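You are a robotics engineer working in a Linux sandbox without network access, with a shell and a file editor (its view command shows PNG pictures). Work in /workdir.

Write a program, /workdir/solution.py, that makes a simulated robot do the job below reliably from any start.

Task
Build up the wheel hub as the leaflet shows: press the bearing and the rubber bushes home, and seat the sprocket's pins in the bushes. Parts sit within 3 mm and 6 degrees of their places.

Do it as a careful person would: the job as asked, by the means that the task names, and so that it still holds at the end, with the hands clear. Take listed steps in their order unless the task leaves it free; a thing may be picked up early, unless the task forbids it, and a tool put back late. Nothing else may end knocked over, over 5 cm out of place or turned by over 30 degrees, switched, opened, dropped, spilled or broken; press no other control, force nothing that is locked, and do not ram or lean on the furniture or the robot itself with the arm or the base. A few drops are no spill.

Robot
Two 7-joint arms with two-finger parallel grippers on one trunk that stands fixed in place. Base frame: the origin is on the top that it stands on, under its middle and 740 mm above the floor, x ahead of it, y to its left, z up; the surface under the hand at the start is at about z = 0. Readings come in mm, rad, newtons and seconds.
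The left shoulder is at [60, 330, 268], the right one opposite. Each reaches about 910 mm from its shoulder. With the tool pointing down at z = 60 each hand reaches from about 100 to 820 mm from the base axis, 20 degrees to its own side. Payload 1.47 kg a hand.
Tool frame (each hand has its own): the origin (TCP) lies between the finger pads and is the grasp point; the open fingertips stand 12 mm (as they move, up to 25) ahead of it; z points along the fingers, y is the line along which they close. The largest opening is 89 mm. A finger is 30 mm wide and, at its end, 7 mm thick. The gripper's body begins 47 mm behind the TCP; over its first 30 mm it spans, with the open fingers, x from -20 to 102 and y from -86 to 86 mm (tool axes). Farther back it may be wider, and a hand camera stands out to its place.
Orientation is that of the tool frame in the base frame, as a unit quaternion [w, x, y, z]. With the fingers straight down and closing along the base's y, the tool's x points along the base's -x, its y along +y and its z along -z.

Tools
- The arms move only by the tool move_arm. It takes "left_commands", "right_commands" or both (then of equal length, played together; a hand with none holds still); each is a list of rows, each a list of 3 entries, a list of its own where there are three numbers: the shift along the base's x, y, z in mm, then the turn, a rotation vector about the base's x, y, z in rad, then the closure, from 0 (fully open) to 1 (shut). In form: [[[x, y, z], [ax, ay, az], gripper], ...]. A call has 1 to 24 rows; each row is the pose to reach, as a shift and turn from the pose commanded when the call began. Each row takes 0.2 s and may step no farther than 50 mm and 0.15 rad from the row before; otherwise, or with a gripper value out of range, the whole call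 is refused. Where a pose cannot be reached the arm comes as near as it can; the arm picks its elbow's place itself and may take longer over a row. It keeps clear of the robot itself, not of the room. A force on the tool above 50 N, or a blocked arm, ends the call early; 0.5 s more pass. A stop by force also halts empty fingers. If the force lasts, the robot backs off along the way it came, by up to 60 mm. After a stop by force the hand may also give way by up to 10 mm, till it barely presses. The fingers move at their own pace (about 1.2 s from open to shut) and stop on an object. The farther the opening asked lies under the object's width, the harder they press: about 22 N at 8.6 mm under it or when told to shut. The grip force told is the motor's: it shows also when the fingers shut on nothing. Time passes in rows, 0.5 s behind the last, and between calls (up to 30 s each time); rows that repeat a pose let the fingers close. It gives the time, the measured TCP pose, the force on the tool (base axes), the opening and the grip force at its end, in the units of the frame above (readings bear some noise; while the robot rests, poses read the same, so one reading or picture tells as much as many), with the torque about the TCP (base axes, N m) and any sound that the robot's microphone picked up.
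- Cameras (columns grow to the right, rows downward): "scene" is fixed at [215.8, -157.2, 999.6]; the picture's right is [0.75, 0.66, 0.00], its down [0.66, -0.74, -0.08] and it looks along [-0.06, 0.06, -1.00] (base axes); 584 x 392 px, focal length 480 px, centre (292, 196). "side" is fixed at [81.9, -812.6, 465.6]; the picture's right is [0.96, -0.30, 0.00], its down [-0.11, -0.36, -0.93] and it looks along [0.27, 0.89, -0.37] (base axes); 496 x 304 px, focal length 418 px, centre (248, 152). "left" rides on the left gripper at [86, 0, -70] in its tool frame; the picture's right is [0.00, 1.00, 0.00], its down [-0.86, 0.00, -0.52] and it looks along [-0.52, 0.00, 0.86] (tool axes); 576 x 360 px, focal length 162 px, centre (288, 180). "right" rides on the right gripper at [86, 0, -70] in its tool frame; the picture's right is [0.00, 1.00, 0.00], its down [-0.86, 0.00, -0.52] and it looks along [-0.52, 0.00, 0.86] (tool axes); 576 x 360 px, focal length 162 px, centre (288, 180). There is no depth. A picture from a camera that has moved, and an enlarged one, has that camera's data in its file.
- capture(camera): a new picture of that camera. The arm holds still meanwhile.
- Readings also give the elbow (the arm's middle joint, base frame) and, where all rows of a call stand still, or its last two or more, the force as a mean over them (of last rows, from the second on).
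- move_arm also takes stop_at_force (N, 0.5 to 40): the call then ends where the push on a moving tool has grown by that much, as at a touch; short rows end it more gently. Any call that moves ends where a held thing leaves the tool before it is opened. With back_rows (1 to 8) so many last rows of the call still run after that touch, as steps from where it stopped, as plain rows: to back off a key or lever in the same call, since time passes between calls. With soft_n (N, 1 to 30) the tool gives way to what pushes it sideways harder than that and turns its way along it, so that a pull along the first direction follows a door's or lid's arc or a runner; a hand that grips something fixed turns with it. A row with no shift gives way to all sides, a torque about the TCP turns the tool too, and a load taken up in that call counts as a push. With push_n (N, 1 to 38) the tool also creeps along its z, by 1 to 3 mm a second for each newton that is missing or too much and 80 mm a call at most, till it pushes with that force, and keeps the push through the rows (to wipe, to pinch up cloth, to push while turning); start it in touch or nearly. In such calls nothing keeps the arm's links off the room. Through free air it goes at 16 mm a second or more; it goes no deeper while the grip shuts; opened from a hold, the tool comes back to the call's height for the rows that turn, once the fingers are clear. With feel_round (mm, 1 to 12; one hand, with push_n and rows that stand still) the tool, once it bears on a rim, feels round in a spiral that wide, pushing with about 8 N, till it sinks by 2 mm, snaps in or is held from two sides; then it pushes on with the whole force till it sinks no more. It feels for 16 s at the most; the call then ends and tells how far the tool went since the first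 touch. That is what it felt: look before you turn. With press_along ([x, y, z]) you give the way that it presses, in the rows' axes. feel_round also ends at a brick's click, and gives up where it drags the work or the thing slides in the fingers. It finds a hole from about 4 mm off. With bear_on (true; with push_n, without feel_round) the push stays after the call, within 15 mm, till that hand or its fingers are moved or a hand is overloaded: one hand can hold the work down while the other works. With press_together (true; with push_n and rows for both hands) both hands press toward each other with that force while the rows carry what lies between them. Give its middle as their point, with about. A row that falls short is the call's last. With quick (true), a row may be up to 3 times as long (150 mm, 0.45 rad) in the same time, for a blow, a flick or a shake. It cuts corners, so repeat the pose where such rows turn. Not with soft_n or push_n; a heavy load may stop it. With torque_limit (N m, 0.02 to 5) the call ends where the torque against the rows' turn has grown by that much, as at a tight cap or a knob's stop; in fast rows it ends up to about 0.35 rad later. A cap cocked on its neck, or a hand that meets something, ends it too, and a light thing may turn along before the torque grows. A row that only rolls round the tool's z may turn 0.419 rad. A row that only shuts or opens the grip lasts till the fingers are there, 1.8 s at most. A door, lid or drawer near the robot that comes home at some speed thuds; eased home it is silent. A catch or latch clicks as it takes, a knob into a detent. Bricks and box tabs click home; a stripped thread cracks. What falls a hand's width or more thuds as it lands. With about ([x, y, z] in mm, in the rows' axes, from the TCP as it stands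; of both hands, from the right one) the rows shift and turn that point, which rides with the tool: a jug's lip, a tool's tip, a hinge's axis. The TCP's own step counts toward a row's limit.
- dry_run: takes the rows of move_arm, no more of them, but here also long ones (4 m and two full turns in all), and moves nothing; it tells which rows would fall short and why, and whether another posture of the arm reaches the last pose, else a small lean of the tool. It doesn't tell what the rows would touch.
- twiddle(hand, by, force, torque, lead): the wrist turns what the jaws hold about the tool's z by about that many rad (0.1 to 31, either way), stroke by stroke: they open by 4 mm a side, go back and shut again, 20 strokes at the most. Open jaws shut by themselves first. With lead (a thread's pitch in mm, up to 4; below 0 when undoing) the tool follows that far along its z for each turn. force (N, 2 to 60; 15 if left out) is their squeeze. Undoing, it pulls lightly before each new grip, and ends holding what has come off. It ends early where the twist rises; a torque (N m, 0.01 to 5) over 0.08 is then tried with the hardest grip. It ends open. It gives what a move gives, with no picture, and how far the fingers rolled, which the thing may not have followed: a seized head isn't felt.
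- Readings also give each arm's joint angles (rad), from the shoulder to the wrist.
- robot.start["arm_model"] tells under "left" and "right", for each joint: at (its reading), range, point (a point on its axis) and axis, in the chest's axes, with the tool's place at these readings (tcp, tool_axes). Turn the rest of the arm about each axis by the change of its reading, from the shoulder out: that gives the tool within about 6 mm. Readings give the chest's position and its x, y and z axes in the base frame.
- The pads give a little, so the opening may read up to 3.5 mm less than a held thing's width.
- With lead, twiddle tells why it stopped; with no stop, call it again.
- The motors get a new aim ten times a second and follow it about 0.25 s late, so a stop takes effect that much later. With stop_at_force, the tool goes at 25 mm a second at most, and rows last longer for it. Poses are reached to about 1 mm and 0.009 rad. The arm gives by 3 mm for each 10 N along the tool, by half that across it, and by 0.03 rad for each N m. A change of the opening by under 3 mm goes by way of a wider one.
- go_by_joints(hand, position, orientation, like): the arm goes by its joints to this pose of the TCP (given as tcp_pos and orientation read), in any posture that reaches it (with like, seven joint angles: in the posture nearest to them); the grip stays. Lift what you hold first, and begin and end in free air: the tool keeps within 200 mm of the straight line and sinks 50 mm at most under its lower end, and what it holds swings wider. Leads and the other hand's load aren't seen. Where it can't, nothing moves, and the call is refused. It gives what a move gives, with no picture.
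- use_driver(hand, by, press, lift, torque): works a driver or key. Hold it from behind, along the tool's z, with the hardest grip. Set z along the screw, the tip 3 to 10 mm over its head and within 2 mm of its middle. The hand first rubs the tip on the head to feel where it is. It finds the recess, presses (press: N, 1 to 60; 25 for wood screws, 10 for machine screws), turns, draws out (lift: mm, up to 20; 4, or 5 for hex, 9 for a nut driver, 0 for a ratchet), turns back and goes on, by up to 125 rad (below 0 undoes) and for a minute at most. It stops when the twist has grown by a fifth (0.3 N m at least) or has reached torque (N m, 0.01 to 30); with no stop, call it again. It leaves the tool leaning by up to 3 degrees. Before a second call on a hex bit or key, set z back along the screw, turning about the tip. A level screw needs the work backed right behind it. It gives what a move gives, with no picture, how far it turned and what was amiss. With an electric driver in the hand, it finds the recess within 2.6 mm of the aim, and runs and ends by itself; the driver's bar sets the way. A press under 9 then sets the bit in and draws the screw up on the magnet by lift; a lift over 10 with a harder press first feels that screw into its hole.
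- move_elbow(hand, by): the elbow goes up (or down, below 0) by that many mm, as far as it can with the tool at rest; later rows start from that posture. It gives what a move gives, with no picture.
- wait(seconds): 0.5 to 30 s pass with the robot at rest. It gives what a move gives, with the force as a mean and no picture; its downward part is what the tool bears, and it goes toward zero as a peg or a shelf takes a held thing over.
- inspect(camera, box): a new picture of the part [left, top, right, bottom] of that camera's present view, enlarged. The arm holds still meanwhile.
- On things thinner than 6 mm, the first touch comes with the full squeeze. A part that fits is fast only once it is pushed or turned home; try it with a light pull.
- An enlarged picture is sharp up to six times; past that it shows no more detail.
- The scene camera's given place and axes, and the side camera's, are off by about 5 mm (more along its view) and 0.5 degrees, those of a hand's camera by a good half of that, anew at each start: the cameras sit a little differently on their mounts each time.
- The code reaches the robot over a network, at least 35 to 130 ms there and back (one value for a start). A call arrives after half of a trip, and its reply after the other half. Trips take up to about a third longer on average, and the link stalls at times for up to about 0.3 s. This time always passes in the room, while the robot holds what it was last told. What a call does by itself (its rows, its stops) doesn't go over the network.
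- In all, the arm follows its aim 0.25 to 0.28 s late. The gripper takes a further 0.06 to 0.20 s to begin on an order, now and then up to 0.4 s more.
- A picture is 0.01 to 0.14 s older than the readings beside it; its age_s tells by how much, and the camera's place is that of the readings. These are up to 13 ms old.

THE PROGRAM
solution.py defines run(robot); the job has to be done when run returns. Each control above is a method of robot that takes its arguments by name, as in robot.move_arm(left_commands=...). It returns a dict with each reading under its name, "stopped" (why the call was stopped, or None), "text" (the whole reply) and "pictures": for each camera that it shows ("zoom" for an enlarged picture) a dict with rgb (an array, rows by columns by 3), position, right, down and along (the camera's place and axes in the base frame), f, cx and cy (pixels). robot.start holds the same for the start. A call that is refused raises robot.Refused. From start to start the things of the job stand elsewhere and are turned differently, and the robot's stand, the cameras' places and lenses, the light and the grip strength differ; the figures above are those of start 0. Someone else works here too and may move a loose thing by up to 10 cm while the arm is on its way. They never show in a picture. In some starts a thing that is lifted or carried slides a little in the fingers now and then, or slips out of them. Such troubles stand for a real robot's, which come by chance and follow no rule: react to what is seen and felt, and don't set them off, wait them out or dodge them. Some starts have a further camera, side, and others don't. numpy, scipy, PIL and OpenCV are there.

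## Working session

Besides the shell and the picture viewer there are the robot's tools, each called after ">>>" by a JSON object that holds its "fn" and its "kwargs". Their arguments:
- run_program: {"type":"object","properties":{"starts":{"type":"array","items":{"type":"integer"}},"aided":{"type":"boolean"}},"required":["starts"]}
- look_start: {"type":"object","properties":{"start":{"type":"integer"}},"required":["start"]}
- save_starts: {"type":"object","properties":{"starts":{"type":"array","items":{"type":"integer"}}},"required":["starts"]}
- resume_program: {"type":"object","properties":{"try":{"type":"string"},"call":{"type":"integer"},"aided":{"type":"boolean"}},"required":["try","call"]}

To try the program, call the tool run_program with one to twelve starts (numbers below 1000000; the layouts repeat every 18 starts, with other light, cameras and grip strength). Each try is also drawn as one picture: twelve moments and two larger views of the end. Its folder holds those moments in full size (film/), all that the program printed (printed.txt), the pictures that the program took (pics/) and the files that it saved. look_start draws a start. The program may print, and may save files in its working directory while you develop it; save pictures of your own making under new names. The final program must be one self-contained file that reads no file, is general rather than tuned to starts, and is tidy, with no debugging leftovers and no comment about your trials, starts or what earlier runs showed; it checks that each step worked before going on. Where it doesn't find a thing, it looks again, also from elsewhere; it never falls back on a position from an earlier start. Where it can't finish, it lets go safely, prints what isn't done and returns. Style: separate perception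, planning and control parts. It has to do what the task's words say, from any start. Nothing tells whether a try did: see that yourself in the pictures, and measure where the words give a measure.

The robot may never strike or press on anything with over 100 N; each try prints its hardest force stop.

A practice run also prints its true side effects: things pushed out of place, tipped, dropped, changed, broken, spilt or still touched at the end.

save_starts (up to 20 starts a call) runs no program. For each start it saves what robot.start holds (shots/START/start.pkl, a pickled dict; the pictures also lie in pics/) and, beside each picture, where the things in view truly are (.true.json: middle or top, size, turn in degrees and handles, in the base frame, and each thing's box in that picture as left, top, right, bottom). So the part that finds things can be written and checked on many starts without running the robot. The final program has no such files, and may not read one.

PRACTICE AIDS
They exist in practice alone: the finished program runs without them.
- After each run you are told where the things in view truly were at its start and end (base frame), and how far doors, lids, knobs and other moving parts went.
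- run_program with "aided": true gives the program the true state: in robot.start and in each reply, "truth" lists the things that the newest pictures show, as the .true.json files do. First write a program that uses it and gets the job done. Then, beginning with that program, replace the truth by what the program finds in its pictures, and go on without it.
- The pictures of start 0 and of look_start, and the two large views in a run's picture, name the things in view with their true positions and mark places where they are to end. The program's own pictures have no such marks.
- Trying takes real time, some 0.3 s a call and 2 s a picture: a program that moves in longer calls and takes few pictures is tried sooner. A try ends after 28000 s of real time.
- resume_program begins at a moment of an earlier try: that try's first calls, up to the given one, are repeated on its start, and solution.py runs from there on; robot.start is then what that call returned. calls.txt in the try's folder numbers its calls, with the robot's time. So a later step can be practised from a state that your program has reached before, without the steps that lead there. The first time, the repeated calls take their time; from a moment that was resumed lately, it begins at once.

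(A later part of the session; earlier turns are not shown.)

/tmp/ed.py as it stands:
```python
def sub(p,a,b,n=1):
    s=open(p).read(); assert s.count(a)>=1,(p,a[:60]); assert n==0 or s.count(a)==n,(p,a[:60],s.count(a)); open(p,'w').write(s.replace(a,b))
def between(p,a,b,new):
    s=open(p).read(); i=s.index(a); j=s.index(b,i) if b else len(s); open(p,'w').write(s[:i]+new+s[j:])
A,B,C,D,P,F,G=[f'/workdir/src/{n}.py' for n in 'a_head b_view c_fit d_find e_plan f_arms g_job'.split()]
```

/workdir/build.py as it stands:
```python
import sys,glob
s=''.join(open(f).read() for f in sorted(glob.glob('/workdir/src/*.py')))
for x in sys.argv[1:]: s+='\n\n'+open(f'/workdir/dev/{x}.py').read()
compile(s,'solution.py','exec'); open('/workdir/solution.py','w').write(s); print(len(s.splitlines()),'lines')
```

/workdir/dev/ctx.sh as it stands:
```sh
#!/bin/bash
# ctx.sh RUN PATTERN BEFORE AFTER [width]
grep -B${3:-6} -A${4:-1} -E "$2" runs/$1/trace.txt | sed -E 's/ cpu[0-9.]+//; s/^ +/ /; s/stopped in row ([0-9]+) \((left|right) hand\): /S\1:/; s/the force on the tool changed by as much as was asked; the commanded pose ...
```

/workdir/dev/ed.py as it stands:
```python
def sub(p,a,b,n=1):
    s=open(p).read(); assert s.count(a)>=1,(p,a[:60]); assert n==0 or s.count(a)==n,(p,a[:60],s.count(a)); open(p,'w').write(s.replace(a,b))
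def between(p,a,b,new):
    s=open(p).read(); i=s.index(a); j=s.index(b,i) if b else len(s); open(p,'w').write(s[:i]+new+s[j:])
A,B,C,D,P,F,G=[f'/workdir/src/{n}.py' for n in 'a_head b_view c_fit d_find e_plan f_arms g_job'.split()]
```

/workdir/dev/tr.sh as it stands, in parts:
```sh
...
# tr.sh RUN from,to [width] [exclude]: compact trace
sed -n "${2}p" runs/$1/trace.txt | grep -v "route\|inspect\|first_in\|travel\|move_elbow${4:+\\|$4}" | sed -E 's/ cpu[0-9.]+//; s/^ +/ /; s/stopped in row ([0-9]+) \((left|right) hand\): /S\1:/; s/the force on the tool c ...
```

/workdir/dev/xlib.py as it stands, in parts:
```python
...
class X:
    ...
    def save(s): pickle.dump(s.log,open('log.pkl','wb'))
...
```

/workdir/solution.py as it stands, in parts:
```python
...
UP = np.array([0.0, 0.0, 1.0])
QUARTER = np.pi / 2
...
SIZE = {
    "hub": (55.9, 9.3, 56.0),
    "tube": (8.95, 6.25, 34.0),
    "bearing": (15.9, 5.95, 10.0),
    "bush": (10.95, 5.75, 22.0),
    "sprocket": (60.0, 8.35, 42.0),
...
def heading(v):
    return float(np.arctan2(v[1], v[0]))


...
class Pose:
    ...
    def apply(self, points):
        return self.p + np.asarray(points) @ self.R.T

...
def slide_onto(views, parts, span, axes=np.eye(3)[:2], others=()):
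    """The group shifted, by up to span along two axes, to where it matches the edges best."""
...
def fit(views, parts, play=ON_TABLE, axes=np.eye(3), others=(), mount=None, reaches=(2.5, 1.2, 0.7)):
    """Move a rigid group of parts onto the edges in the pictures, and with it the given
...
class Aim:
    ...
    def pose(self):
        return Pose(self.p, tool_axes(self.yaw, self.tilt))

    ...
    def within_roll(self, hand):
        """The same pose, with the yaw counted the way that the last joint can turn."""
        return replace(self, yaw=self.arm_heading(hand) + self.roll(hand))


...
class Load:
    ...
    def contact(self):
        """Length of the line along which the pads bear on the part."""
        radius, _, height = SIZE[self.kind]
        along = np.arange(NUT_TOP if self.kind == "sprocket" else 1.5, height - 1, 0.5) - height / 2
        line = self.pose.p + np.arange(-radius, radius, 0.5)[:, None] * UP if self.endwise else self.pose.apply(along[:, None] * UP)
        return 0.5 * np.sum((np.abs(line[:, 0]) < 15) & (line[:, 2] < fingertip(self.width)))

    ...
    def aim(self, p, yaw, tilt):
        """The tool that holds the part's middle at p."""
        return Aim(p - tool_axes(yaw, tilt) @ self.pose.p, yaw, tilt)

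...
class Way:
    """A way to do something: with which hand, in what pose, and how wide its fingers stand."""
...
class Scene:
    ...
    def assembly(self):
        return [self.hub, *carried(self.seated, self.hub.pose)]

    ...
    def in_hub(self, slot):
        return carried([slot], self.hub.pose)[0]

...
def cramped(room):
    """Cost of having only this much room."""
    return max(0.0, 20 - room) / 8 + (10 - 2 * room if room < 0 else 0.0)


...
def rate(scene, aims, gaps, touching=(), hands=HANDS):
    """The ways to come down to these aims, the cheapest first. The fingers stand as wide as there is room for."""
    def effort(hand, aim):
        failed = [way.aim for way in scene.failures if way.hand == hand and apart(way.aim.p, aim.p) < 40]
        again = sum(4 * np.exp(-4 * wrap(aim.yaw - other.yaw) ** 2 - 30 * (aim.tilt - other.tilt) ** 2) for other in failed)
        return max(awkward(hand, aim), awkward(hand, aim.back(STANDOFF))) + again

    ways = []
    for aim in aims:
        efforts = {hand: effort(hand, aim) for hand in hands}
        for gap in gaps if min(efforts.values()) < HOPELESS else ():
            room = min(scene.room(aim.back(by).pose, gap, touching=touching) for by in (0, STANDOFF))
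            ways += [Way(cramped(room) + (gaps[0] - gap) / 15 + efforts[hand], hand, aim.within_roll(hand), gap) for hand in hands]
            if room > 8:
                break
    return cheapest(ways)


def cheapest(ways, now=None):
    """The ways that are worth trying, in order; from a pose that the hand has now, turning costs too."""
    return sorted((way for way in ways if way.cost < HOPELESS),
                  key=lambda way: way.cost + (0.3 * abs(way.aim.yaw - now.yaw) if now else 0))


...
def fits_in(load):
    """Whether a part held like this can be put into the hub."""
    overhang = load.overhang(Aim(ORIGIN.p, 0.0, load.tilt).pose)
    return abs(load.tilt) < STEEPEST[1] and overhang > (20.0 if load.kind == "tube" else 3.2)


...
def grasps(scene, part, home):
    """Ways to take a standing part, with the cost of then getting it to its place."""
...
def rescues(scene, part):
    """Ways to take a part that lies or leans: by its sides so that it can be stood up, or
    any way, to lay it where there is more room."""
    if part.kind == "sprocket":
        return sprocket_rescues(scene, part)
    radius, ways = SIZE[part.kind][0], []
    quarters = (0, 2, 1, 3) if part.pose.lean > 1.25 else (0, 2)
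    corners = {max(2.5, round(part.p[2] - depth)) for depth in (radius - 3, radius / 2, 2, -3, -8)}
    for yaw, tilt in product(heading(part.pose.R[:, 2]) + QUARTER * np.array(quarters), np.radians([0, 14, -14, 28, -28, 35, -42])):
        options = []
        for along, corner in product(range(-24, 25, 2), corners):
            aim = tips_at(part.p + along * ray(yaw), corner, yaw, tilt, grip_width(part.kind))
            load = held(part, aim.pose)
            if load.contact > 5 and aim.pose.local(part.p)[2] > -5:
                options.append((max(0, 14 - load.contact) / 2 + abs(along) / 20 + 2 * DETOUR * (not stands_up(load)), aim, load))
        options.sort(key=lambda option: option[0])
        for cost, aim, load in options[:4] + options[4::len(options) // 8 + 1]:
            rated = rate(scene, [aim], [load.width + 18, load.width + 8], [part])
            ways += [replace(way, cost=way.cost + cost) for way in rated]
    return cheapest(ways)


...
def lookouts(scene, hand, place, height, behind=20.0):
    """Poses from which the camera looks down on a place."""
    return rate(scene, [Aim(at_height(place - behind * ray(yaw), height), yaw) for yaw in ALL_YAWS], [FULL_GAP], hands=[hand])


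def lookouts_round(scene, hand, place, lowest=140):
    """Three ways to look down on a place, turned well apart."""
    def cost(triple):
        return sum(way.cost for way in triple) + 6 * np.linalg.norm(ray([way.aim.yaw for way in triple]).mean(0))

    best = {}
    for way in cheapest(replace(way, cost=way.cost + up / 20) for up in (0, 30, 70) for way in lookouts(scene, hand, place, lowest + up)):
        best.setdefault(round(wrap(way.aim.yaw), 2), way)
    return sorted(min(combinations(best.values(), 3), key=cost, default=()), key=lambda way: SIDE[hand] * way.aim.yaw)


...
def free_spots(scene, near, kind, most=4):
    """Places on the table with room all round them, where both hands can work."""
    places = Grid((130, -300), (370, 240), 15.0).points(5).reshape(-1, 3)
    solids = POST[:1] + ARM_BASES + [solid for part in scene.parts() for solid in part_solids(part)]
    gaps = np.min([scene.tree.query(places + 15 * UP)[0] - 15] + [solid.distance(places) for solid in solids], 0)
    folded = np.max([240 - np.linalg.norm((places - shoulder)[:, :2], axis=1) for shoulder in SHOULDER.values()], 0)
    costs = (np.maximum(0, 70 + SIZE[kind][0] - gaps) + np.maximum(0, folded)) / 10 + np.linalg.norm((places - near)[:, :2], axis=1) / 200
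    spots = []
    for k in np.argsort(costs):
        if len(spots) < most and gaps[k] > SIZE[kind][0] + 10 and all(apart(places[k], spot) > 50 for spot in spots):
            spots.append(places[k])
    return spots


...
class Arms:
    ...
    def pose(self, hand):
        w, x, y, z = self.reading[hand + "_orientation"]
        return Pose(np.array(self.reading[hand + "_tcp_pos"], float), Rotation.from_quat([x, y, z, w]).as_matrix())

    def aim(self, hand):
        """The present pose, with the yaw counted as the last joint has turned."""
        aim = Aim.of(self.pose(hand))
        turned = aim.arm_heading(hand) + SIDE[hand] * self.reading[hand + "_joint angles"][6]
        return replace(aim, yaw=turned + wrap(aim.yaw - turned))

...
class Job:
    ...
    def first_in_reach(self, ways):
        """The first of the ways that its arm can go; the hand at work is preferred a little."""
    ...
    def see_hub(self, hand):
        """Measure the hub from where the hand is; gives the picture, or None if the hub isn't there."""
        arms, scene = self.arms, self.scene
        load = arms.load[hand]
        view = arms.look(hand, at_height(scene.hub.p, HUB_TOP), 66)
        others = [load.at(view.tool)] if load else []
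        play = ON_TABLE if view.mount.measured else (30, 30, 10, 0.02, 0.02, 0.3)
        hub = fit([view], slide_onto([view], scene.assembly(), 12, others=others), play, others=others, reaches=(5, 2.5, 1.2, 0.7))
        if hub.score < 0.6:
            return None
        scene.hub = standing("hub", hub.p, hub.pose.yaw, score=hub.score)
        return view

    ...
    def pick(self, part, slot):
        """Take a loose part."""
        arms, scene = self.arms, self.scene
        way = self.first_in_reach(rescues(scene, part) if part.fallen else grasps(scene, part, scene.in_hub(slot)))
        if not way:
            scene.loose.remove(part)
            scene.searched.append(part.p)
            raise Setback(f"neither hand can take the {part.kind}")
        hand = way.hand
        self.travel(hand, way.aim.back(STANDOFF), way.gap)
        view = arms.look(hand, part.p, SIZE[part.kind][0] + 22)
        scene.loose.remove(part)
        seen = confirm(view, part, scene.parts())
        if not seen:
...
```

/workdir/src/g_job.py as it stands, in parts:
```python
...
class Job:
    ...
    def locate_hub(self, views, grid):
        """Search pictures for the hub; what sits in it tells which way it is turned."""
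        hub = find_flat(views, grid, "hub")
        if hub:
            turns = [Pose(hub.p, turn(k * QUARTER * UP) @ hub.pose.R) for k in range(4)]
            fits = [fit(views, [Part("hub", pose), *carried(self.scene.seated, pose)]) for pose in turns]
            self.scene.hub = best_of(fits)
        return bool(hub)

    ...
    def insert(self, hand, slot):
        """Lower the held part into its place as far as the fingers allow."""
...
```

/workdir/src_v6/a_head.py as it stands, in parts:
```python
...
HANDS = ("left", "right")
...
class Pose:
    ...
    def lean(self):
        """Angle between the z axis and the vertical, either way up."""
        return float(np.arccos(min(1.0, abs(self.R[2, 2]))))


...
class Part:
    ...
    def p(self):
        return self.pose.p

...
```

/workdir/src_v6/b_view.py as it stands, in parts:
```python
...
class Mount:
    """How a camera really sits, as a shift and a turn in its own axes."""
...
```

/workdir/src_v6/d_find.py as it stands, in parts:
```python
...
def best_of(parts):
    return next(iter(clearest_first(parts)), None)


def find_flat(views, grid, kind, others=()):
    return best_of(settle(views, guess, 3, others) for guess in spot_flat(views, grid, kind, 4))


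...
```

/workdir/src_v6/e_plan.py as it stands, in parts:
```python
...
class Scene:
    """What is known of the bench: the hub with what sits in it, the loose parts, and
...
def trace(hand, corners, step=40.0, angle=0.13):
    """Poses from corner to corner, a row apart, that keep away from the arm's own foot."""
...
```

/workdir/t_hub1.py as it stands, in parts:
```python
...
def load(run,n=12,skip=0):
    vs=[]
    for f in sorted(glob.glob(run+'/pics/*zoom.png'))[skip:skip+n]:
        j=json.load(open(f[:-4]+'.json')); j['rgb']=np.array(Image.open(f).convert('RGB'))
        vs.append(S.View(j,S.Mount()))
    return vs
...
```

```bash
cd /workdir; cat > /tmp/e3.py <<'EOF'
import sys; sys.path.insert(0,'/tmp')
from ed import *
sub(G,'''        """Search pictures for the hub; what sits in it tells which way it is turned."""
        hub = find_flat(views, grid, "hub")
''','''        """Search for the hub, by each camera alone since the two may not agree yet.
        What sits in it tells which way it is turned."""
        hub = best_of(find_flat([view for view in views if view.mount is mount], grid, "hub")
                      for mount in self.arms.mount.values())
''')
EOF
python3 /tmp/e3.py; python3 build.py; cat > t_hub2.py <<'EOF'
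import glob,numpy as np,solution as S,t_hub1
from types import SimpleNamespace as N
for run in sorted(glob.glob('runs/02[345]_*'))[::2]+['runs/025_start702869']:
    vs=t_hub1.load(run); m={'left':S.Mount(),'right':S.Mount()}
    for k,v in enumerate(vs): v.mount=m[S.HANDS[k%2]]
    job=N(arms=N(mount=m),scene=S.Scene())
    ok=S.Job.locate_hub(job,vs,S.BENCH)
    ok1=S.Job.locate_hub(N(arms=N(mount=m),scene=S.Scene()),vs[0::2],S.BENCH)
    print(run[9:],ok,ok1,job.scene.hub.p[:2].round(),round(job.scene.hub.score,2),end=' | ')
EOF
python3 t_hub2.py; python3 build.py shim
```

```text
2060 lines
start120 True True [262. -25.] 0.6 | start122 True True [185. -18.] 0.54 | start124 True True [275. -55.] 0.54 | start126 True True [285. -39.] 0.5 | start128 True True [228. -52.] 0.57 | start130 True True [221. -20.] 0.71 | start132 True True [304. -67.] 0.65 | start134 True True [143. -69.] 0.56 | start136 True False [ 231. -189.] 0.73 | start120964 True True [224. -17.] 0.93 | start254615 True True [308.  35.] 0.62 | start40322 True True [228. -56.] 0.59 | start5004 True True [278. -41.] 0.62 | start702869 True True [306.  35.] 0.5 | start814180 True True [222. -20.] 0.85 | start702869 True True [306.  35.] 0.5 | 2155 lines
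```

>>> {"fn": "run_program", "kwargs": {"starts": [125,126,134,40322], "aided": true}}

```text
start 125: the program ran to its end; ended at 517 s after 338 calls; force stops 0; side effects: none; picture: runs/026_start125/film.png
truly, at the start (base frame, mm): wheel hub middle [299.0, 55.0, 28.0], turned -24.0 degrees; spacer tube middle [406.0, 195.0, 17.0], turned -91.0 degrees; sprocket middle [255.0, -213.0, 21.0], turned 50.0 degrees; wheel bearing middle [30.0, 132.0, 5.0], turned -32.0 degrees; rubber bush middle [195.0, 257.0, 11.0], turned -63.0 degrees; rubber bush middle [343.0, -67.0, 11.0], turned -61.0 degrees; rubber bush middle [355.0, 233.0, 11.0], turned 70.0 degrees; rubber bush middle [196.0, 173.0, 11.0], turned 163.0 degrees; new spring middle [385.0, 370.0, 59.0], turned -90.0 degrees; rusty spring middle [415.0, 285.0, 59.0], turned -90.0 degrees; damper leaflet middle [584.0, 485.0, 133.0], turned -90.0 degrees; blue shroud middle [330.0, 285.0, 39.0], turned -90.0 degrees; wheel hub leaflet middle [565.0, 15.0, 133.0], turned -95.0 degrees; spring guide middle [310.0, 370.0, 9.0], turned -90.0 degrees; new bump stop middle [245.0, 380.0, 10.0], turned -90.0 degrees; top eye middle [245.0, 300.0, 21.0], turned -90.0 degrees
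truly, at the end (base frame, mm): wheel hub middle [299.0, 55.0, 28.0], turned -24.0 degrees; spacer tube middle [299.0, 55.0, 29.0], turned -102.0 degrees; sprocket middle [299.0, 55.0, 68.0], turned 65.0 degrees; wheel bearing middle [299.0, 55.0, 51.0], turned -40.0 degrees; rubber bush middle [313.0, 19.0, 51.0], turned -63.0 degrees; rubber bush middle [335.0, 68.0, 51.0], turned -54.0 degrees; rubber bush middle [264.0, 42.0, 51.0], turned 73.0 degrees; rubber bush middle [286.0, 91.0, 51.0], turned 168.0 degrees; wheel hub leaflet middle [565.0, 15.0, 133.0], turned -95.0 degrees; blue shroud middle [330.0, 285.0, 39.0], turned -90.0 degrees; rusty spring middle [415.0, 285.0, 59.0], turned -90.0 degrees; carburettor leaflet middle [464.0, -540.0, 133.0], turned -90.0 degrees; carburettor body middle [209.0, -540.0, 38.0], turned -90.0 degrees; top eye middle [245.0, 300.0, 21.0], turned -90.0 degrees; new spring middle [385.0, 370.0, 59.0], turned -90.0 degrees; brass float middle [235.0, -415.0, 18.0], turned -90.0 degrees
Setback: neither hand can take the bearing
Setback: the bearing isn't where it was
The hub is built up.

start 126: the program ran to its end; ended at 409 s after 278 calls; force stops 0; side effects: none; picture: runs/026_start126/film.png
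truly, at the start (base frame, mm): wheel hub middle [279.0, -41.0, 28.0], turned 176.0 degrees; spacer tube middle [108.0, -96.0, 17.0], turned -124.0 degrees; sprocket middle [313.0, -244.0, 21.0], turned 10.0 degrees; wheel bearing middle [271.0, 196.0, 5.0], turned 150.0 degrees; rubber bush middle [245.0, 66.0, 11.0], turned 102.0 degrees; rubber bush middle [162.0, 37.0, 11.0], turned 110.0 degrees; rubber bush middle [155.0, -25.0, 11.0], turned 102.0 degrees; rubber bush middle [101.0, 85.0, 11.0], turned -36.0 degrees; wheel hub leaflet middle [519.0, 25.0, 133.0], turned -84.0 degrees; rusty spring middle [415.0, 285.0, 59.0], turned -90.0 degrees; blue shroud middle [330.0, 285.0, 39.0], turned -90.0 degrees; brass float middle [235.0, -415.0, 18.0], turned -90.0 degrees; top eye middle [245.0, 300.0, 21.0], turned -90.0 degrees; new spring middle [385.0, 370.0, 59.0], turned -90.0 degrees; float chamber lid middle [150.0, -415.0, 17.0], turned -90.0 degrees; carburettor leaflet middle [464.0, -540.0, 133.0], turned -90.0 degrees
truly, at the end (base frame, mm): wheel hub middle [279.0, -41.0, 28.0], turned 176.0 degrees; spacer tube middle [280.0, -42.0, 29.0], turned -133.0 degrees; sprocket middle [279.0, -41.0, 68.0], turned -4.0 degrees; wheel bearing middle [279.0, -41.0, 51.0], turned 150.0 degrees; rubber bush middle [304.0, -70.0, 51.0], turned 112.0 degrees; rubber bush middle [308.0, -16.0, 51.0], turned 105.0 degrees; rubber bush middle [254.0, -13.0, 51.0], turned 97.0 degrees; rubber bush middle [251.0, -67.0, 51.0], turned -34.0 degrees; wheel hub leaflet middle [519.0, 25.0, 133.0], turned -84.0 degrees; scrap tray middle [325.0, 645.0, 15.0], turned -90.0 degrees; new spring middle [385.0, 370.0, 59.0], turned -90.0 degrees; blue shroud middle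 [330.0, 285.0, 39.0], turned -90.0 degrees
The hub is built up.

start 134: the program ran to its end; ended at 515 s after 328 calls; force stops 0; side effects: none; picture: runs/026_start134/film.png
truly, at the start (base frame, mm): wheel hub middle [145.0, -62.0, 28.0], turned 23.0 degrees; spacer tube middle [269.0, 47.0, 17.0], turned -142.0 degrees; sprocket middle [239.0, -247.0, 21.0], turned -141.0 degrees; wheel bearing middle [164.0, 177.0, 5.0], turned 160.0 degrees; rubber bush middle [379.0, 226.0, 11.0], turned 38.0 degrees; rubber bush middle [216.0, 149.0, 11.0], turned -3.0 degrees; rubber bush middle [172.0, 67.0, 11.0], turned 115.0 degrees; rubber bush middle [326.0, -119.0, 11.0], turned 75.0 degrees; carburettor leaflet middle [464.0, -540.0, 133.0], turned -90.0 degrees; wheel hub leaflet middle [563.0, 5.0, 133.0], turned -104.0 degrees; rusty spring middle [415.0, 285.0, 59.0], turned -90.0 degrees; brass float middle [235.0, -415.0, 18.0], turned -90.0 degrees; blue shroud middle [330.0, 285.0, 39.0], turned -90.0 degrees; new spring middle [385.0, 370.0, 59.0], turned -90.0 degrees; top eye middle [245.0, 300.0, 21.0], turned -90.0 degrees; float chamber lid middle [150.0, -415.0, 17.0], turned -90.0 degrees
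truly, at the end (base frame, mm): wheel hub middle [145.0, -61.0, 28.0], turned 23.0 degrees; spacer tube middle [145.0, -62.0, 29.0], turned -138.0 degrees; sprocket middle [145.0, -62.0, 68.0], turned 23.0 degrees; wheel bearing middle [145.0, -61.0, 51.0], turned 14.0 degrees; rubber bush middle [110.0, -47.0, 51.0], turned 83.0 degrees; rubber bush middle [159.0, -26.0, 51.0], turned -3.0 degrees; rubber bush middle [180.0, -76.0, 51.0], turned 150.0 degrees; rubber bush middle [130.0, -97.0, 51.0], turned 107.0 degrees; scrap tray middle [325.0, 645.0, 15.0], turned -90.0 degrees; new spring middle [385.0, 370.0, 59.0], turned -90.0 degrees
Setback: the fingers didn't close on the tube
The hub is built up.

start 40322: the program ran to its end; ended at 460 s after 286 calls; force stops 0; side effects: none; picture: runs/026_start40322/film.png
truly, at the start (base frame, mm): wheel hub middle [227.0, -54.0, 28.0], turned -115.0 degrees; spacer tube middle [107.0, 179.0, 17.0], turned 160.0 degrees; sprocket middle [198.0, -255.0, 21.0], turned 65.0 degrees; wheel bearing middle [307.0, 121.0, 5.0], turned 61.0 degrees; rubber bush middle [246.0, 240.0, 11.0], turned 87.0 degrees; rubber bush middle [235.0, 145.0, 11.0], turned 73.0 degrees; rubber bush middle [297.0, 68.0, 11.0], turned -31.0 degrees; rubber bush middle [238.0, 82.0, 11.0], turned -75.0 degrees; rusty spring middle [415.0, 285.0, 59.0], turned -90.0 degrees; wheel hub leaflet middle [554.0, -24.0, 133.0], turned -92.0 degrees; blue shroud middle [330.0, 285.0, 39.0], turned -90.0 degrees; new spring middle [385.0, 370.0, 59.0], turned -90.0 degrees; top eye middle [245.0, 300.0, 21.0], turned -90.0 degrees; spring guide middle [310.0, 370.0, 9.0], turned -90.0 degrees; brass float middle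 [235.0, -415.0, 18.0], turned -90.0 degrees; new bump stop middle [245.0, 380.0, 10.0], turned -90.0 degrees
truly, at the end (base frame, mm): wheel hub middle [227.0, -54.0, 28.0], turned -115.0 degrees; spacer tube middle [228.0, -55.0, 29.0], turned 179.0 degrees; sprocket middle [228.0, -55.0, 68.0], turned 66.0 degrees; wheel bearing middle [227.0, -54.0, 51.0], turned 61.0 degrees; rubber bush middle [214.0, -19.0, 51.0], turned 89.0 degrees; rubber bush middle [192.0, -68.0, 51.0], turned 69.0 degrees; rubber bush middle [263.0, -41.0, 51.0], turned -31.0 degrees; rubber bush middle [241.0, -90.0, 51.0], turned -81.0 degrees; wheel hub leaflet middle [554.0, -24.0, 133.0], turned -92.0 degrees; scrap tray middle [325.0, 645.0, 15.0], turned -90.0 degrees; new spring middle [385.0, 370.0, 59.0], turned -90.0 degrees
Setback: the bush isn't where it was
The hub is built up.
```

```bash
cd /workdir; python3 build.py; bash dev/ctx.sh 026_start125 "neither hand|isn't where" 14 0 170 | head -60; echo ------; bash dev/ctx.sh 026_start134 "didn't close" 14 0 170 | head -18
```

```text
2060 lines
 route 4 z340
 #81 dry right hand would fall short: row 9, 10, 11, 12, 13 (row 9: the arm would meet the other arm; short by 11.0 mm and 0.035 rad; another posture of the arm reaches t
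 route 4 z340
 #82 dry right hand would fall short: row 9, 10, 11, 12, 13 (row 9: the arm would meet the other arm; short by 12.0 mm and 0.0 rad; another posture of the arm reaches the
 route 4 z340
 #83 dry right hand would fall short: row 9, 10, 11, 12, 13 (row 9: the arm would meet the other arm; short by 14.0 mm and 0.052 rad; another posture of the arm reaches t
 route 4 z340
 #84 dry right hand would fall short: row 9, 10, 11, 12, 13 (row 9: the arm would meet the other arm; short by 13.0 mm and 0.0 rad; another posture of the arm reaches the
 route 6 z340
 #85 dry right hand would fall short: row 13, 14, 15, 16, 17, 18 (row 13: the arm would meet the robot's body; short by 69.0 mm and 0.0 rad; another posture of the arm re
 route 4 z340
 #86 dry right hand would fall short: row 9, 10, 11, 12, 13 (row 9: the arm would meet the other arm; short by 12.0 mm and 0.0 rad; another posture of the arm reaches the
 route 6 z340
 #87 dry right hand would fall short: row 13, 14, 15, 16, 17, 18 (row 13: the arm would meet the robot's body; short by 10.0 mm and 0.0 rad; another posture of the arm re
 !! Setback('neither hand can take the bearing')
 !! Setback('neither hand can take the bearing')
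 !! Setback('neither hand can take the bearing')
--
 -> True 
 -> 12 views [<sprocket [ 254.5 -212.8 21. ] lean0.0 yaw4.7 s0.92 true[255.0, -213.0, 21.0] tilt0 yaw5>, <bush [194.4 257.3 11. ] lean0.0 yaw0.0 s0.79 true[195.0, 257.0, 
 pick <bearing [ 29.2 131.9 5. ] lean0.0 yaw0.0 s0.79 true[30.0, 132.0, 5.0] tilt0> <bearing [ 0. 0. 23.] lean0.0 yaw0.0 s0.00 true[30.0, 132.0, 5.0] tilt0>
 first_in_reach
 #112 t196.3 22 r [ 262.9 -590.3 420.8] F[-0.2 0.1 0.9] gap88.5 
 #113 t197.4 move_elbow {'hand': 'right', 'by': 150} [-0.684, -0.449, -0.155, 1.908, -0.068, 1.682, -1.033] [-7.6, -286.6, 552.8] [263.0, -590.1, 420.6] None
 route 4 z340
 -> Way(5.7 left Aim([ 28.7 132.4 30.1] -45 12) 54) 
 travel left Aim([ 36.1 125.1 79. ] -45 12) 53.8
 route 4 z340
 #115 t202.5 22 l [ 35.4 127.5 115.7] F[-0.2 0.3 0.4] gap53.9 
 #116 t204.4 4 l [ 35.8 126. 79.4] F[-0.7 -0.3 0.4] gap53.9 
 #117 inspect left [241, 139, 337, 199]
 confirm View <bearing [ 29.2 131.9 5. ] lean0.0 yaw0.0 s0.79 true[9.0, 85.0, 5.0] tilt0>
 !! Setback("the bearing isn't where it was")
 !! Setback("the bearing isn't where it was")
 !! Setback("the bearing isn't where it was")
------
 route 4 z140
 -> Way(0.4 right Aim([268.4 46.3 47.7] -30 0) 40) 
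 travel right Aim([268.4 46.3 97.7] -30 0) 39.9
 route 4 z140
 #48 t93.8 10 r [267.7 47.3 95.9] F[-0.6 -0.4 -0.3] gap39.1 
 #49 inspect right [240, 143, 336, 203]
 confirm View <tube [268.4 46.3 17. ] lean0.0 yaw0.0 s0.84 true[269.0, 47.0, 17.0] tilt0>
 -> <tube [268.9 46.5 17. ] lean0.0 yaw0.0 s0.87 true[269.0, 47.0, 17.0] tilt0> 
 #50 t95.4 4 r [269.2 45.9 83.8] F[ 0.6 -0.6 0.6] gap39.1 
 #51 t98.2 11 {'saf': 6} r [269. 46.3 48. ] F[0.3 0. 0. ] gap39.1 
 #52 t99.5 3 r [269. 46.2 48.1] F[-0.3 0.7 -0.1] gap39.1 
 #53 t101.1 2 r [269. 46.4 48. ] F[ 0.2 -0.8 -0.1] gap0.2 
 #54 t102.9 2 r [268.9 46.4 48. ] F[ 0.3 -0.7 0.4] gap39.9 
 #55 t104.3 4 r [268. 47.7 97.6] F[-0.2 0.2 -0.1] gap39.9 
 !! Setback("the fingers didn't close on the tube")
 !! Setback("the fingers didn't close on the tube")
 !! Setback("the fingers didn't close on the tube")
```

```bash
cd /workdir; n=$(grep -n -m1 "pick <bearing" runs/026_start125/trace.txt | cut -d: -f1); sed -n "$n,+34p" runs/026_start125/trace.txt | sed -E 's/ cpu[0-9.]+//; s/^ +/ /; s/  +/ /g; s/would fall short//; s/another posture.*//' | grep -v "^ route" | cut -c1-170; grep -n "tube" runs/026_start134/trace.txt | sed -n 8,13p | cut -c1-200
```

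```text
 pick <bearing [ 29.3 131.6 5. ] lean0.0 yaw0.0 s0.91 true[30.0, 132.0, 5.0] tilt0> <bearing [ 0. 0. 23.] lean0.0 yaw0.0 s0.00 true[30.0, 132.0, 5.0] tilt0>
 first_in_reach
 #73 t138.5 6 l [295.6 46.6 340.1] F[ 0.2 -0.5 1.3] gap30.0 j7 -1.2 el561,0.4 
 #74 t142.7 18 l [260.6 590.7 419.1] F[0.2 0.2 0.2] gap30.0 j7 -0.8 el542,-0.5 
 #75 t143.7 move_elbow {'hand': 'left', 'by': 150} [-0.401, -0.487, -0.347, 1.913, -0.161, 1.691, -0.927] [-33.1, 311.5, 548.5] [261.8, 590.5, 419.3] None
 #76 dry right hand : row 10, 11, 12, 13 (row 10: the arm would meet the other arm; short by 77.0 mm and 0.0 rad; 
 #77 dry right hand : row 10, 11, 12, 13 (row 10: the arm would meet the other arm; short by 35.0 mm and 0.0 rad; 
 #78 dry right hand : row 10, 11, 12, 13 (row 10: the arm would meet the other arm; short by 53.0 mm and 0.0 rad; 
 #79 dry right hand : row 10, 11, 12, 13 (row 10: the arm would meet the other arm; short by 86.0 mm and 0.0 rad; 
 #80 dry right hand : row 10, 11, 12, 13 (row 10: the arm would meet the other arm; short by 83.0 mm and 0.0 rad; 
 #81 dry right hand : row 9, 10, 11, 12, 13 (row 9: the arm would meet the other arm; short by 11.0 mm and 0.035 rad; 
 #82 dry right hand : row 9, 10, 11, 12, 13 (row 9: the arm would meet the other arm; short by 12.0 mm and 0.0 rad; 
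 #83 dry right hand : row 9, 10, 11, 12, 13 (row 9: the arm would meet the other arm; short by 14.0 mm and 0.052 rad; 
 #84 dry right hand : row 9, 10, 11, 12, 13 (row 9: the arm would meet the other arm; short by 13.0 mm and 0.0 rad; 
 #85 dry right hand : row 13, 14, 15, 16, 17, 18 (row 13: the arm would meet the robot's body; short by 69.0 mm and 0.0 rad; 
 #86 dry right hand : row 9, 10, 11, 12, 13 (row 9: the arm would meet the other arm; short by 12.0 mm and 0.0 rad; 
 #87 dry right hand : row 13, 14, 15, 16, 17, 18 (row 13: the arm would meet the robot's body; short by 10.0 mm and 0.0 rad; 
 !! Setback('neither hand can take the bearing')
 !! Setback('neither hand can take the bearing')
 !! Setback('neither hand can take the bearing')
do_step 1
 bring bearing 1
 gather bearing
99:    !! Setback("the fingers didn't close on the tube")
100:  !! Setback("the fingers didn't close on the tube")
102:  bring tube 0
103:    gather tube
104:      examine tube [268.4  46.3  17. ]
126:        find_strays tube
```

```bash
cd /workdir; python3 - <<'EOF'
from PIL import Image, ImageDraw
import glob,json,numpy as np
rows=[]
for run in ('025_start814180','024_start134','023_start124','024_start126'):
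    fs=sorted(glob.glob(f'runs/{run}/pics/*zoom*.png'))
    keep=[]
    for f in fs[18:]:
        j=json.load(open(f[:-4]+'.json')); a=np.array(Image.open(f).convert('RGB')).astype(int)
        red=((a[...,0]>1.8*a[...,1])&(a[...,0]>90)&(a[...,0]>1.8*a[...,2]))
        if j['position'][2]<215 and red.mean()>0.002: keep.append(f)
    rows.append(keep[:12])
W=Image.new('RGB',(256*6,160*8))
for r,keep in enumerate(rows):
    for k,f in enumerate(keep):
        im=Image.open(f).convert('RGB').resize((256,160)); ImageDraw.Draw(im).text((3,3),f.split('/')[1][9:]+' '+f[-12:-9],fill=(255,255,0))
        W.paste(im,(256*(k%6),160*(2*r+k//6)))
W.save('tmp/a.png')
EOF
```

```text
(no output)
```

View /workdir/tmp/a.png

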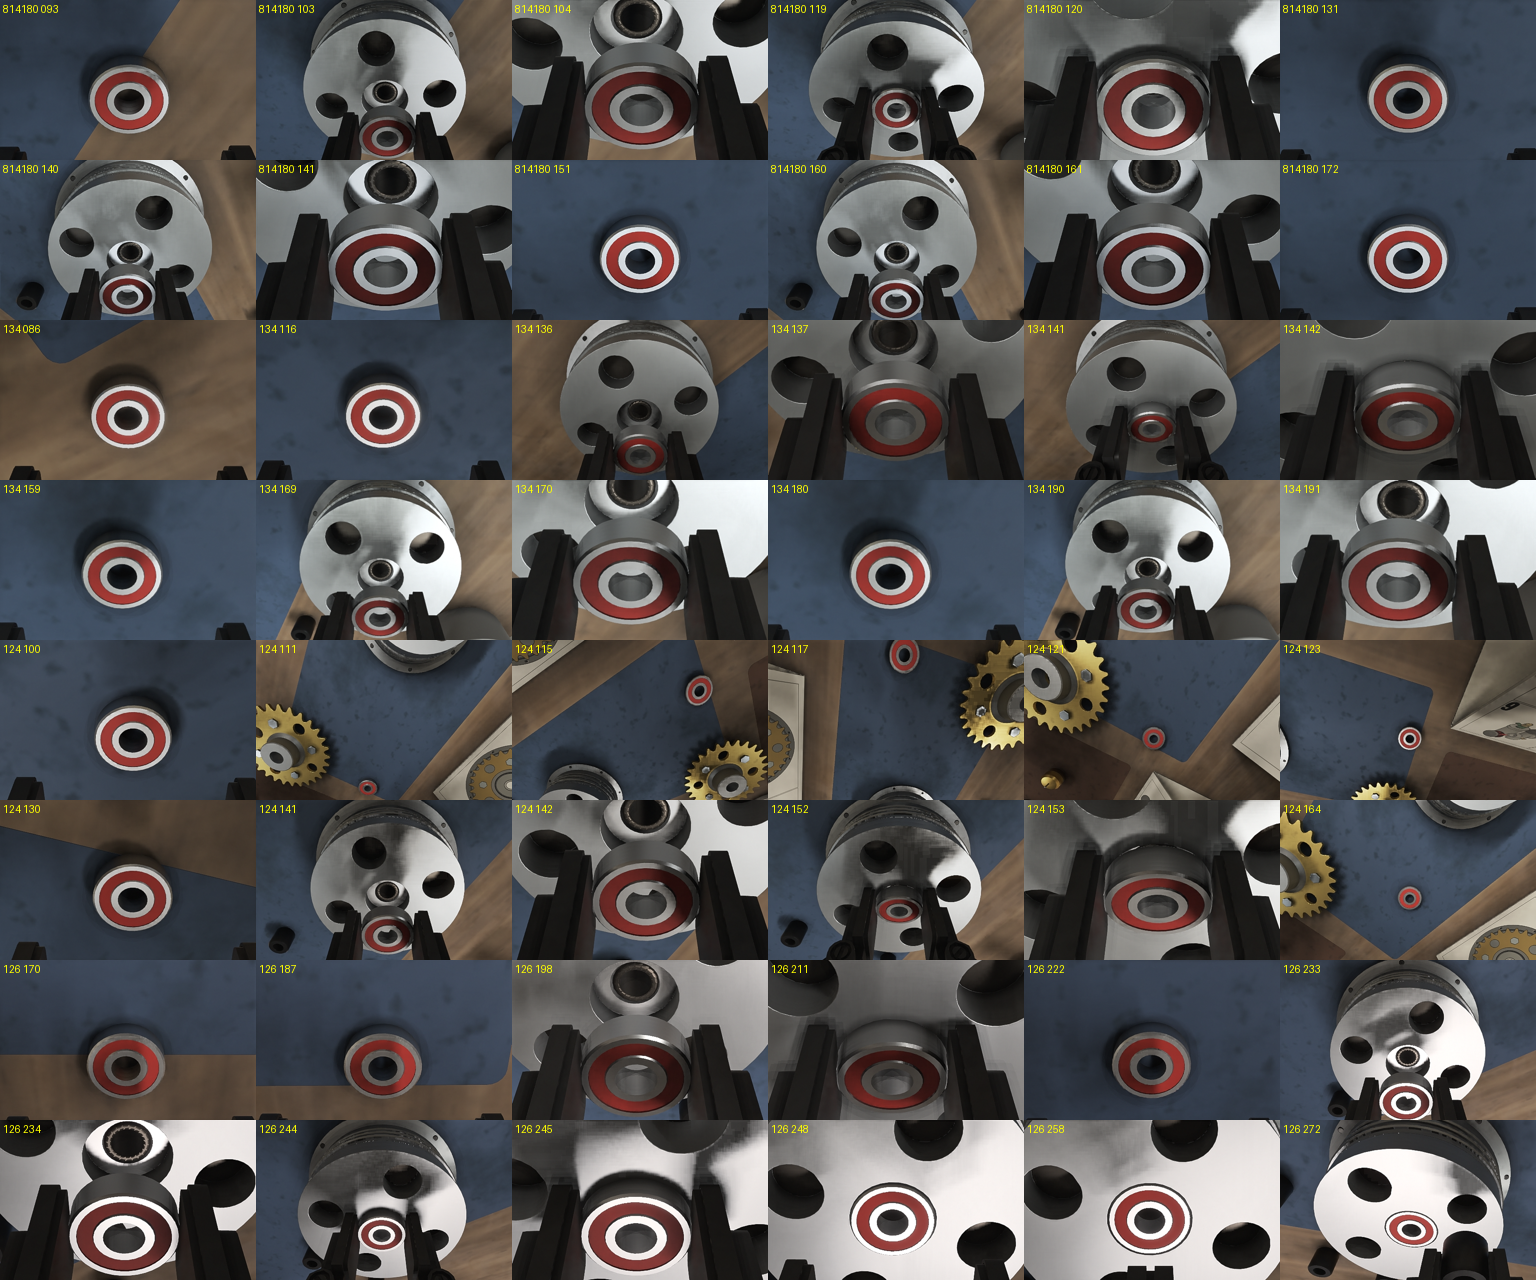

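```bash
cd /workdir; python3 - <<'EOF'
import glob,re
out=[]
for f in sorted(glob.glob('runs/01[67]_*/trace.txt')+glob.glob('runs/02[26]_*/trace.txt')):
    L=open(f).read().split('\n')
    for i,l in enumerate(L):
        if 'fit_in_hand View <bearing' in l:
            m=re.search(r'lean([\d.]+).* s([\d.]+)',L[i+1]); h=re.search(r'inhand \[(.*?)\]',L[i+2])
            nxt=next((x.split()[0] for x in L[i+3:i+7] if x.split() and x.split()[0] in('insert','set_aside','let_go','!!')),'?')
            prev='inl' if any('in_line' in x for x in L[i-7:i]) else 'hov'
            if m and h: out.append((prev,float(h.group(1).split()[2]),float(h.group(1).split()[0]),float(m.group(1)),float(m.group(2)),nxt,f[5:-10]))
print('hover z:',sorted(round(o[1],1) for o in out if o[0]=='hov'))
print('hover x:',sorted(round(o[2],1) for o in out if o[0]=='hov'))
print('hover lean:',sorted(round(o[3],1) for o in out if o[0]=='hov'))
print('hover s:',sorted(round(o[4],2) for o in out if o[0]=='hov'))
print('inline lean:',sorted(round(o[3],1) for o in out if o[0]=='inl'))
print([o for o in out if o[5] not in('insert','let_go')])
EOF
n=$(grep -n -m1 "pick <bearing" runs/026_start134/trace.txt | cut -d: -f1); sed -n "$n,+400p" runs/026_start134/trace.txt | sed '/press_home/q' | grep -E "^ *#|inhand|<bearing|set_aside|Way" | sed -E 's/ cpu[0-9.]+//; s/^ +/ /; s/  +/ /g; s/ j7 .*el[-0-9,.]+//; s/stopped in row ([0-9]+).*/S\1/; s/true\[.*//' | cut -c1-110 | tail -32
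```

```text
hover z: [22.7, 22.8, 23.0, 23.0, 23.0, 23.2, 23.2, 23.2, 23.2, 23.3, 23.3, 23.3, 23.4, 23.6, 23.7, 23.8, 23.8, 23.8, 23.9, 24.0, 24.0, 24.0, 24.2, 24.3]
hover x: [-1.0, -0.6, -0.6, -0.5, -0.1, 0.0, -0.0, 0.1, 0.1, 0.2, 0.2, 0.2, 0.2, 0.2, 0.3, 0.4, 0.5, 0.5, 0.5, 0.6, 0.6, 0.7, 0.8, 0.8]
hover lean: [0.1, 0.1, 0.1, 0.1, 0.1, 0.2, 0.2, 0.2, 0.3, 0.3, 0.3, 0.3, 0.3, 0.4, 0.4, 0.5, 0.5, 0.5, 0.6, 0.6, 0.6, 0.7, 1.0, 1.5]
hover s: [0.82, 0.83, 0.83, 0.84, 0.84, 0.84, 0.85, 0.86, 0.86, 0.86, 0.91, 0.92, 0.92, 0.92, 0.92, 0.93, 0.94, 0.94, 0.95, 0.95, 0.95, 0.95, 0.95, 0.95]
inline lean: [0.1, 0.2, 0.2, 0.2, 0.2, 0.2, 0.3, 0.4, 0.4, 0.4, 0.5, 0.8, 0.8, 0.8, 0.9, 1.3, 2.4, 3.2, 3.3]
[('hov', 22.8, -0.1, 0.7, 0.92, 'set_aside', '016_start21'), ('hov', 23.0, 0.0, 0.6, 0.83, 'set_aside', '016_start23'), ('hov', 23.0, 0.2, 0.4, 0.92, 'set_aside', '022_start114'), ('hov', 23.0, 0.5, 0.2, 0.95, 'set_aside', '022_start115'), ('hov', 22.7, 0.2, 0.3, 0.84, 'set_aside', '026_start126')]
 #140 t250.5 3 r [279.1 74. 29.2] F[-0.5 0.4 -0.4] gap53.6 
 #141 t252.1 2 r [279.1 74. 29.2] F[ 0. 0.3 -0.2] gap31.1 
 #142 t253.5 4 r [279.5 72.5 78.7] F[ 0.5 0.1 -0.4] gap31.1 
 hover right <bearing [ 0. 0. 23.] lean0.0 yaw0.0 s0.00 
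 -> Way(0.3 right Aim([144.6 -61.5 82.4] 180 0) 44) 
 #144 t258.9 22 r [150.8 -53.8 112.4] F[ 0.2 -0.6 -0.2] gap31.1 
 #145 t260.4 4 r [143.9 -60.8 112.4] F[-0.6 0.3 -0.7] gap31.1 
 #146 inspect right [189, 115, 384, 236]
 #147 inspect right [239, 178, 335, 238]
 fit_in_hand View <bearing [144. -60.8 88.2] lean0.2 yaw29.0 s0.00 
 -> <bearing [143.9 -60.8 88.4] lean0.1 yaw29.0 s0.86 
 -> True inhand [ 0.1 -0.1 24. ]
 insert right <bearing [ 0. 0. 23.] lean0.0 yaw0.0 s0.00 
 #148 t262.3 4 r [143.6 -62. 90.7] F[ 0.9 -0.1 -0.9] gap31.1 
 #149 t263.3 2 r [144.5 -61.3 90.7] F[-0.4 -0.4 -1.2] gap31.1 
 #150 t265.1 6 {'stop_at_force': 3} r [145.5 -61.6 83.7] F[-0.5 1.5 1.8] gap31.1 
 #151 t266.8 5 {'push_n': 3.5, 'press_along': [0, 0, -1]} r [145.2 -61.6 80.9] F[-1. 1.1 1.3] gap31.1 
 #152 t268.4 5 {'push_n': 3.5, 'press_along': [0, 0, -1]} r [145.2 -61.6 80.9] F[-1.2 -0.8 3.2] gap31.1 
 #153 t270.0 5 {'push_n': 3.5, 'press_along': [0, 0, -1]} r [144.8 -61.5 80.9] F[ 2.2 -0.1 3.5] gap31.1 
 #154 t271.6 5 {'push_n': 3.5, 'press_along': [0, 0, -1]} r [144.8 -61.5 80.9] F[-0.5 -0.5 4.3] gap31.1 
 in_line right <bearing [ 0. 0. 23.] lean0.0 yaw0.0 s0.00 
 #155 inspect right [175, 123, 398, 262]
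 #156 inspect right [239, 179, 335, 239]
 fit_in_hand View <bearing [144.8 -61.6 56.9] lean0.1 yaw29.0 s0.00 
 -> <bearing [144.9 -61.6 56.7] lean3.2 yaw29.0 s0.72 
 -> True inhand [-0.1 -0.1 24.2]
 #157 t273.6 2 r [144.8 -61.6 79.8] F[-0.8 0.6 -0.8] gap44.2 
 #158 t274.8 3 r [146.1 -61.6 121.2] F[-0.6 0.1 0. ] gap44.2 
 sits right <bearing [ 0. 0. 23.] lean0.0 yaw0.0 s0.00 
 #159 inspect right [239, 150, 335, 210]
 is_seated <bearing [144.8 -61.7 51. ] lean0.0 yaw67.4 s0.00 
 press_home <bearing [ 0. 0. 23.] lean0.0 yaw0.0 s0.00 
```

```bash
cd /workdir; cat > /tmp/e4.py <<'EOF'
import sys; sys.path.insert(0,'/tmp')
from ed import *
sub(P,'(20.0 if load.kind == "tube" else 3.2)','(20.0 if load.kind == "tube" else 2.8)')
sub(G,'''        way = self.first_in_reach(rescues(scene, part) if part.fallen else grasps(scene, part, scene.in_hub(slot)))
        if not way:
''','''        for _ in range(2):      # ways that prove out of reach give place to others in a new plan
            way = self.first_in_reach(rescues(scene, part) if part.fallen else grasps(scene, part, scene.in_hub(slot)))
            if way:
                break
        else:
''')
sub(P,'''        line = self.pose.p + np.arange(-radius, radius, 0.5)[:, None] * UP if self.endwise else self.pose.apply(along[:, None] * UP)
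''','''        diameter = self.pose.p + np.arange(-radius, radius, 0.5)[:, None] * UP
        line = diameter if self.endwise else self.pose.apply(along[:, None] * UP)
''')
sub(P,'''            ways += [Way(cramped(room) + (gaps[0] - gap) / 15 + efforts[hand], hand, aim.within_roll(hand), gap) for hand in hands]
''','''            cost = cramped(room) + (gaps[0] - gap) / 15
            ways += [Way(cost + efforts[hand], hand, aim.within_roll(hand), gap) for hand in hands]
''')
sub(P,'''    for yaw, tilt in product(heading(part.pose.R[:, 2]) + QUARTER * np.array(quarters), np.radians([0, 14, -14, 28, -28, 35, -42])):
''','''    yaws = heading(part.pose.R[:, 2]) + QUARTER * np.array(quarters)
    for yaw, tilt in product(yaws, np.radians([0, 14, -14, 28, -28, 35, -42])):
''')
sub(P,'''    for way in cheapest(replace(way, cost=way.cost + up / 20) for up in (0, 30, 70) for way in lookouts(scene, hand, place, lowest + up)):
''','''    for way in cheapest(replace(way, cost=way.cost + up / 20)
                        for up in (0, 30, 70) for way in lookouts(scene, hand, place, lowest + up)):
''')
sub(P,'''    costs = (np.maximum(0, 70 + SIZE[kind][0] - gaps) + np.maximum(0, folded)) / 10 + np.linalg.norm((places - near)[:, :2], axis=1) / 200
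''','''    distances = np.linalg.norm((places - near)[:, :2], axis=1)
    costs = (np.maximum(0, 70 + SIZE[kind][0] - gaps) + np.maximum(0, folded)) / 10 + distances / 200
''')
sub(G,'''        hub = fit([view], slide_onto([view], scene.assembly(), 12, others=others), play, others=others, reaches=(5, 2.5, 1.2, 0.7))
''','''        guess = slide_onto([view], scene.assembly(), 12, others=others)
        hub = fit([view], guess, play, others=others, reaches=(5, 2.5, 1.2, 0.7))
''')
EOF
python3 /tmp/e4.py; python3 build.py; python3 /tmp/scan.py; python3 -c "import solution"; diff <(cat src_v6/*.py) <(cat src/*.py) | grep -c '^[<>]'; rm -rf src_v7; cp -r src src_v7; grep -n -E "truth|open\(|pickle|trace.txt" solution.py; python3 -c "print([s%18 for s in [200,201,202,203,204,205,206,207,208,209,210,211]])"
```

```text
2069 lines
unused top ['run']
attrs []
undefined set()
130 0
33
[2, 3, 4, 5, 6, 7, 8, 9, 10, 11, 12, 13]
```

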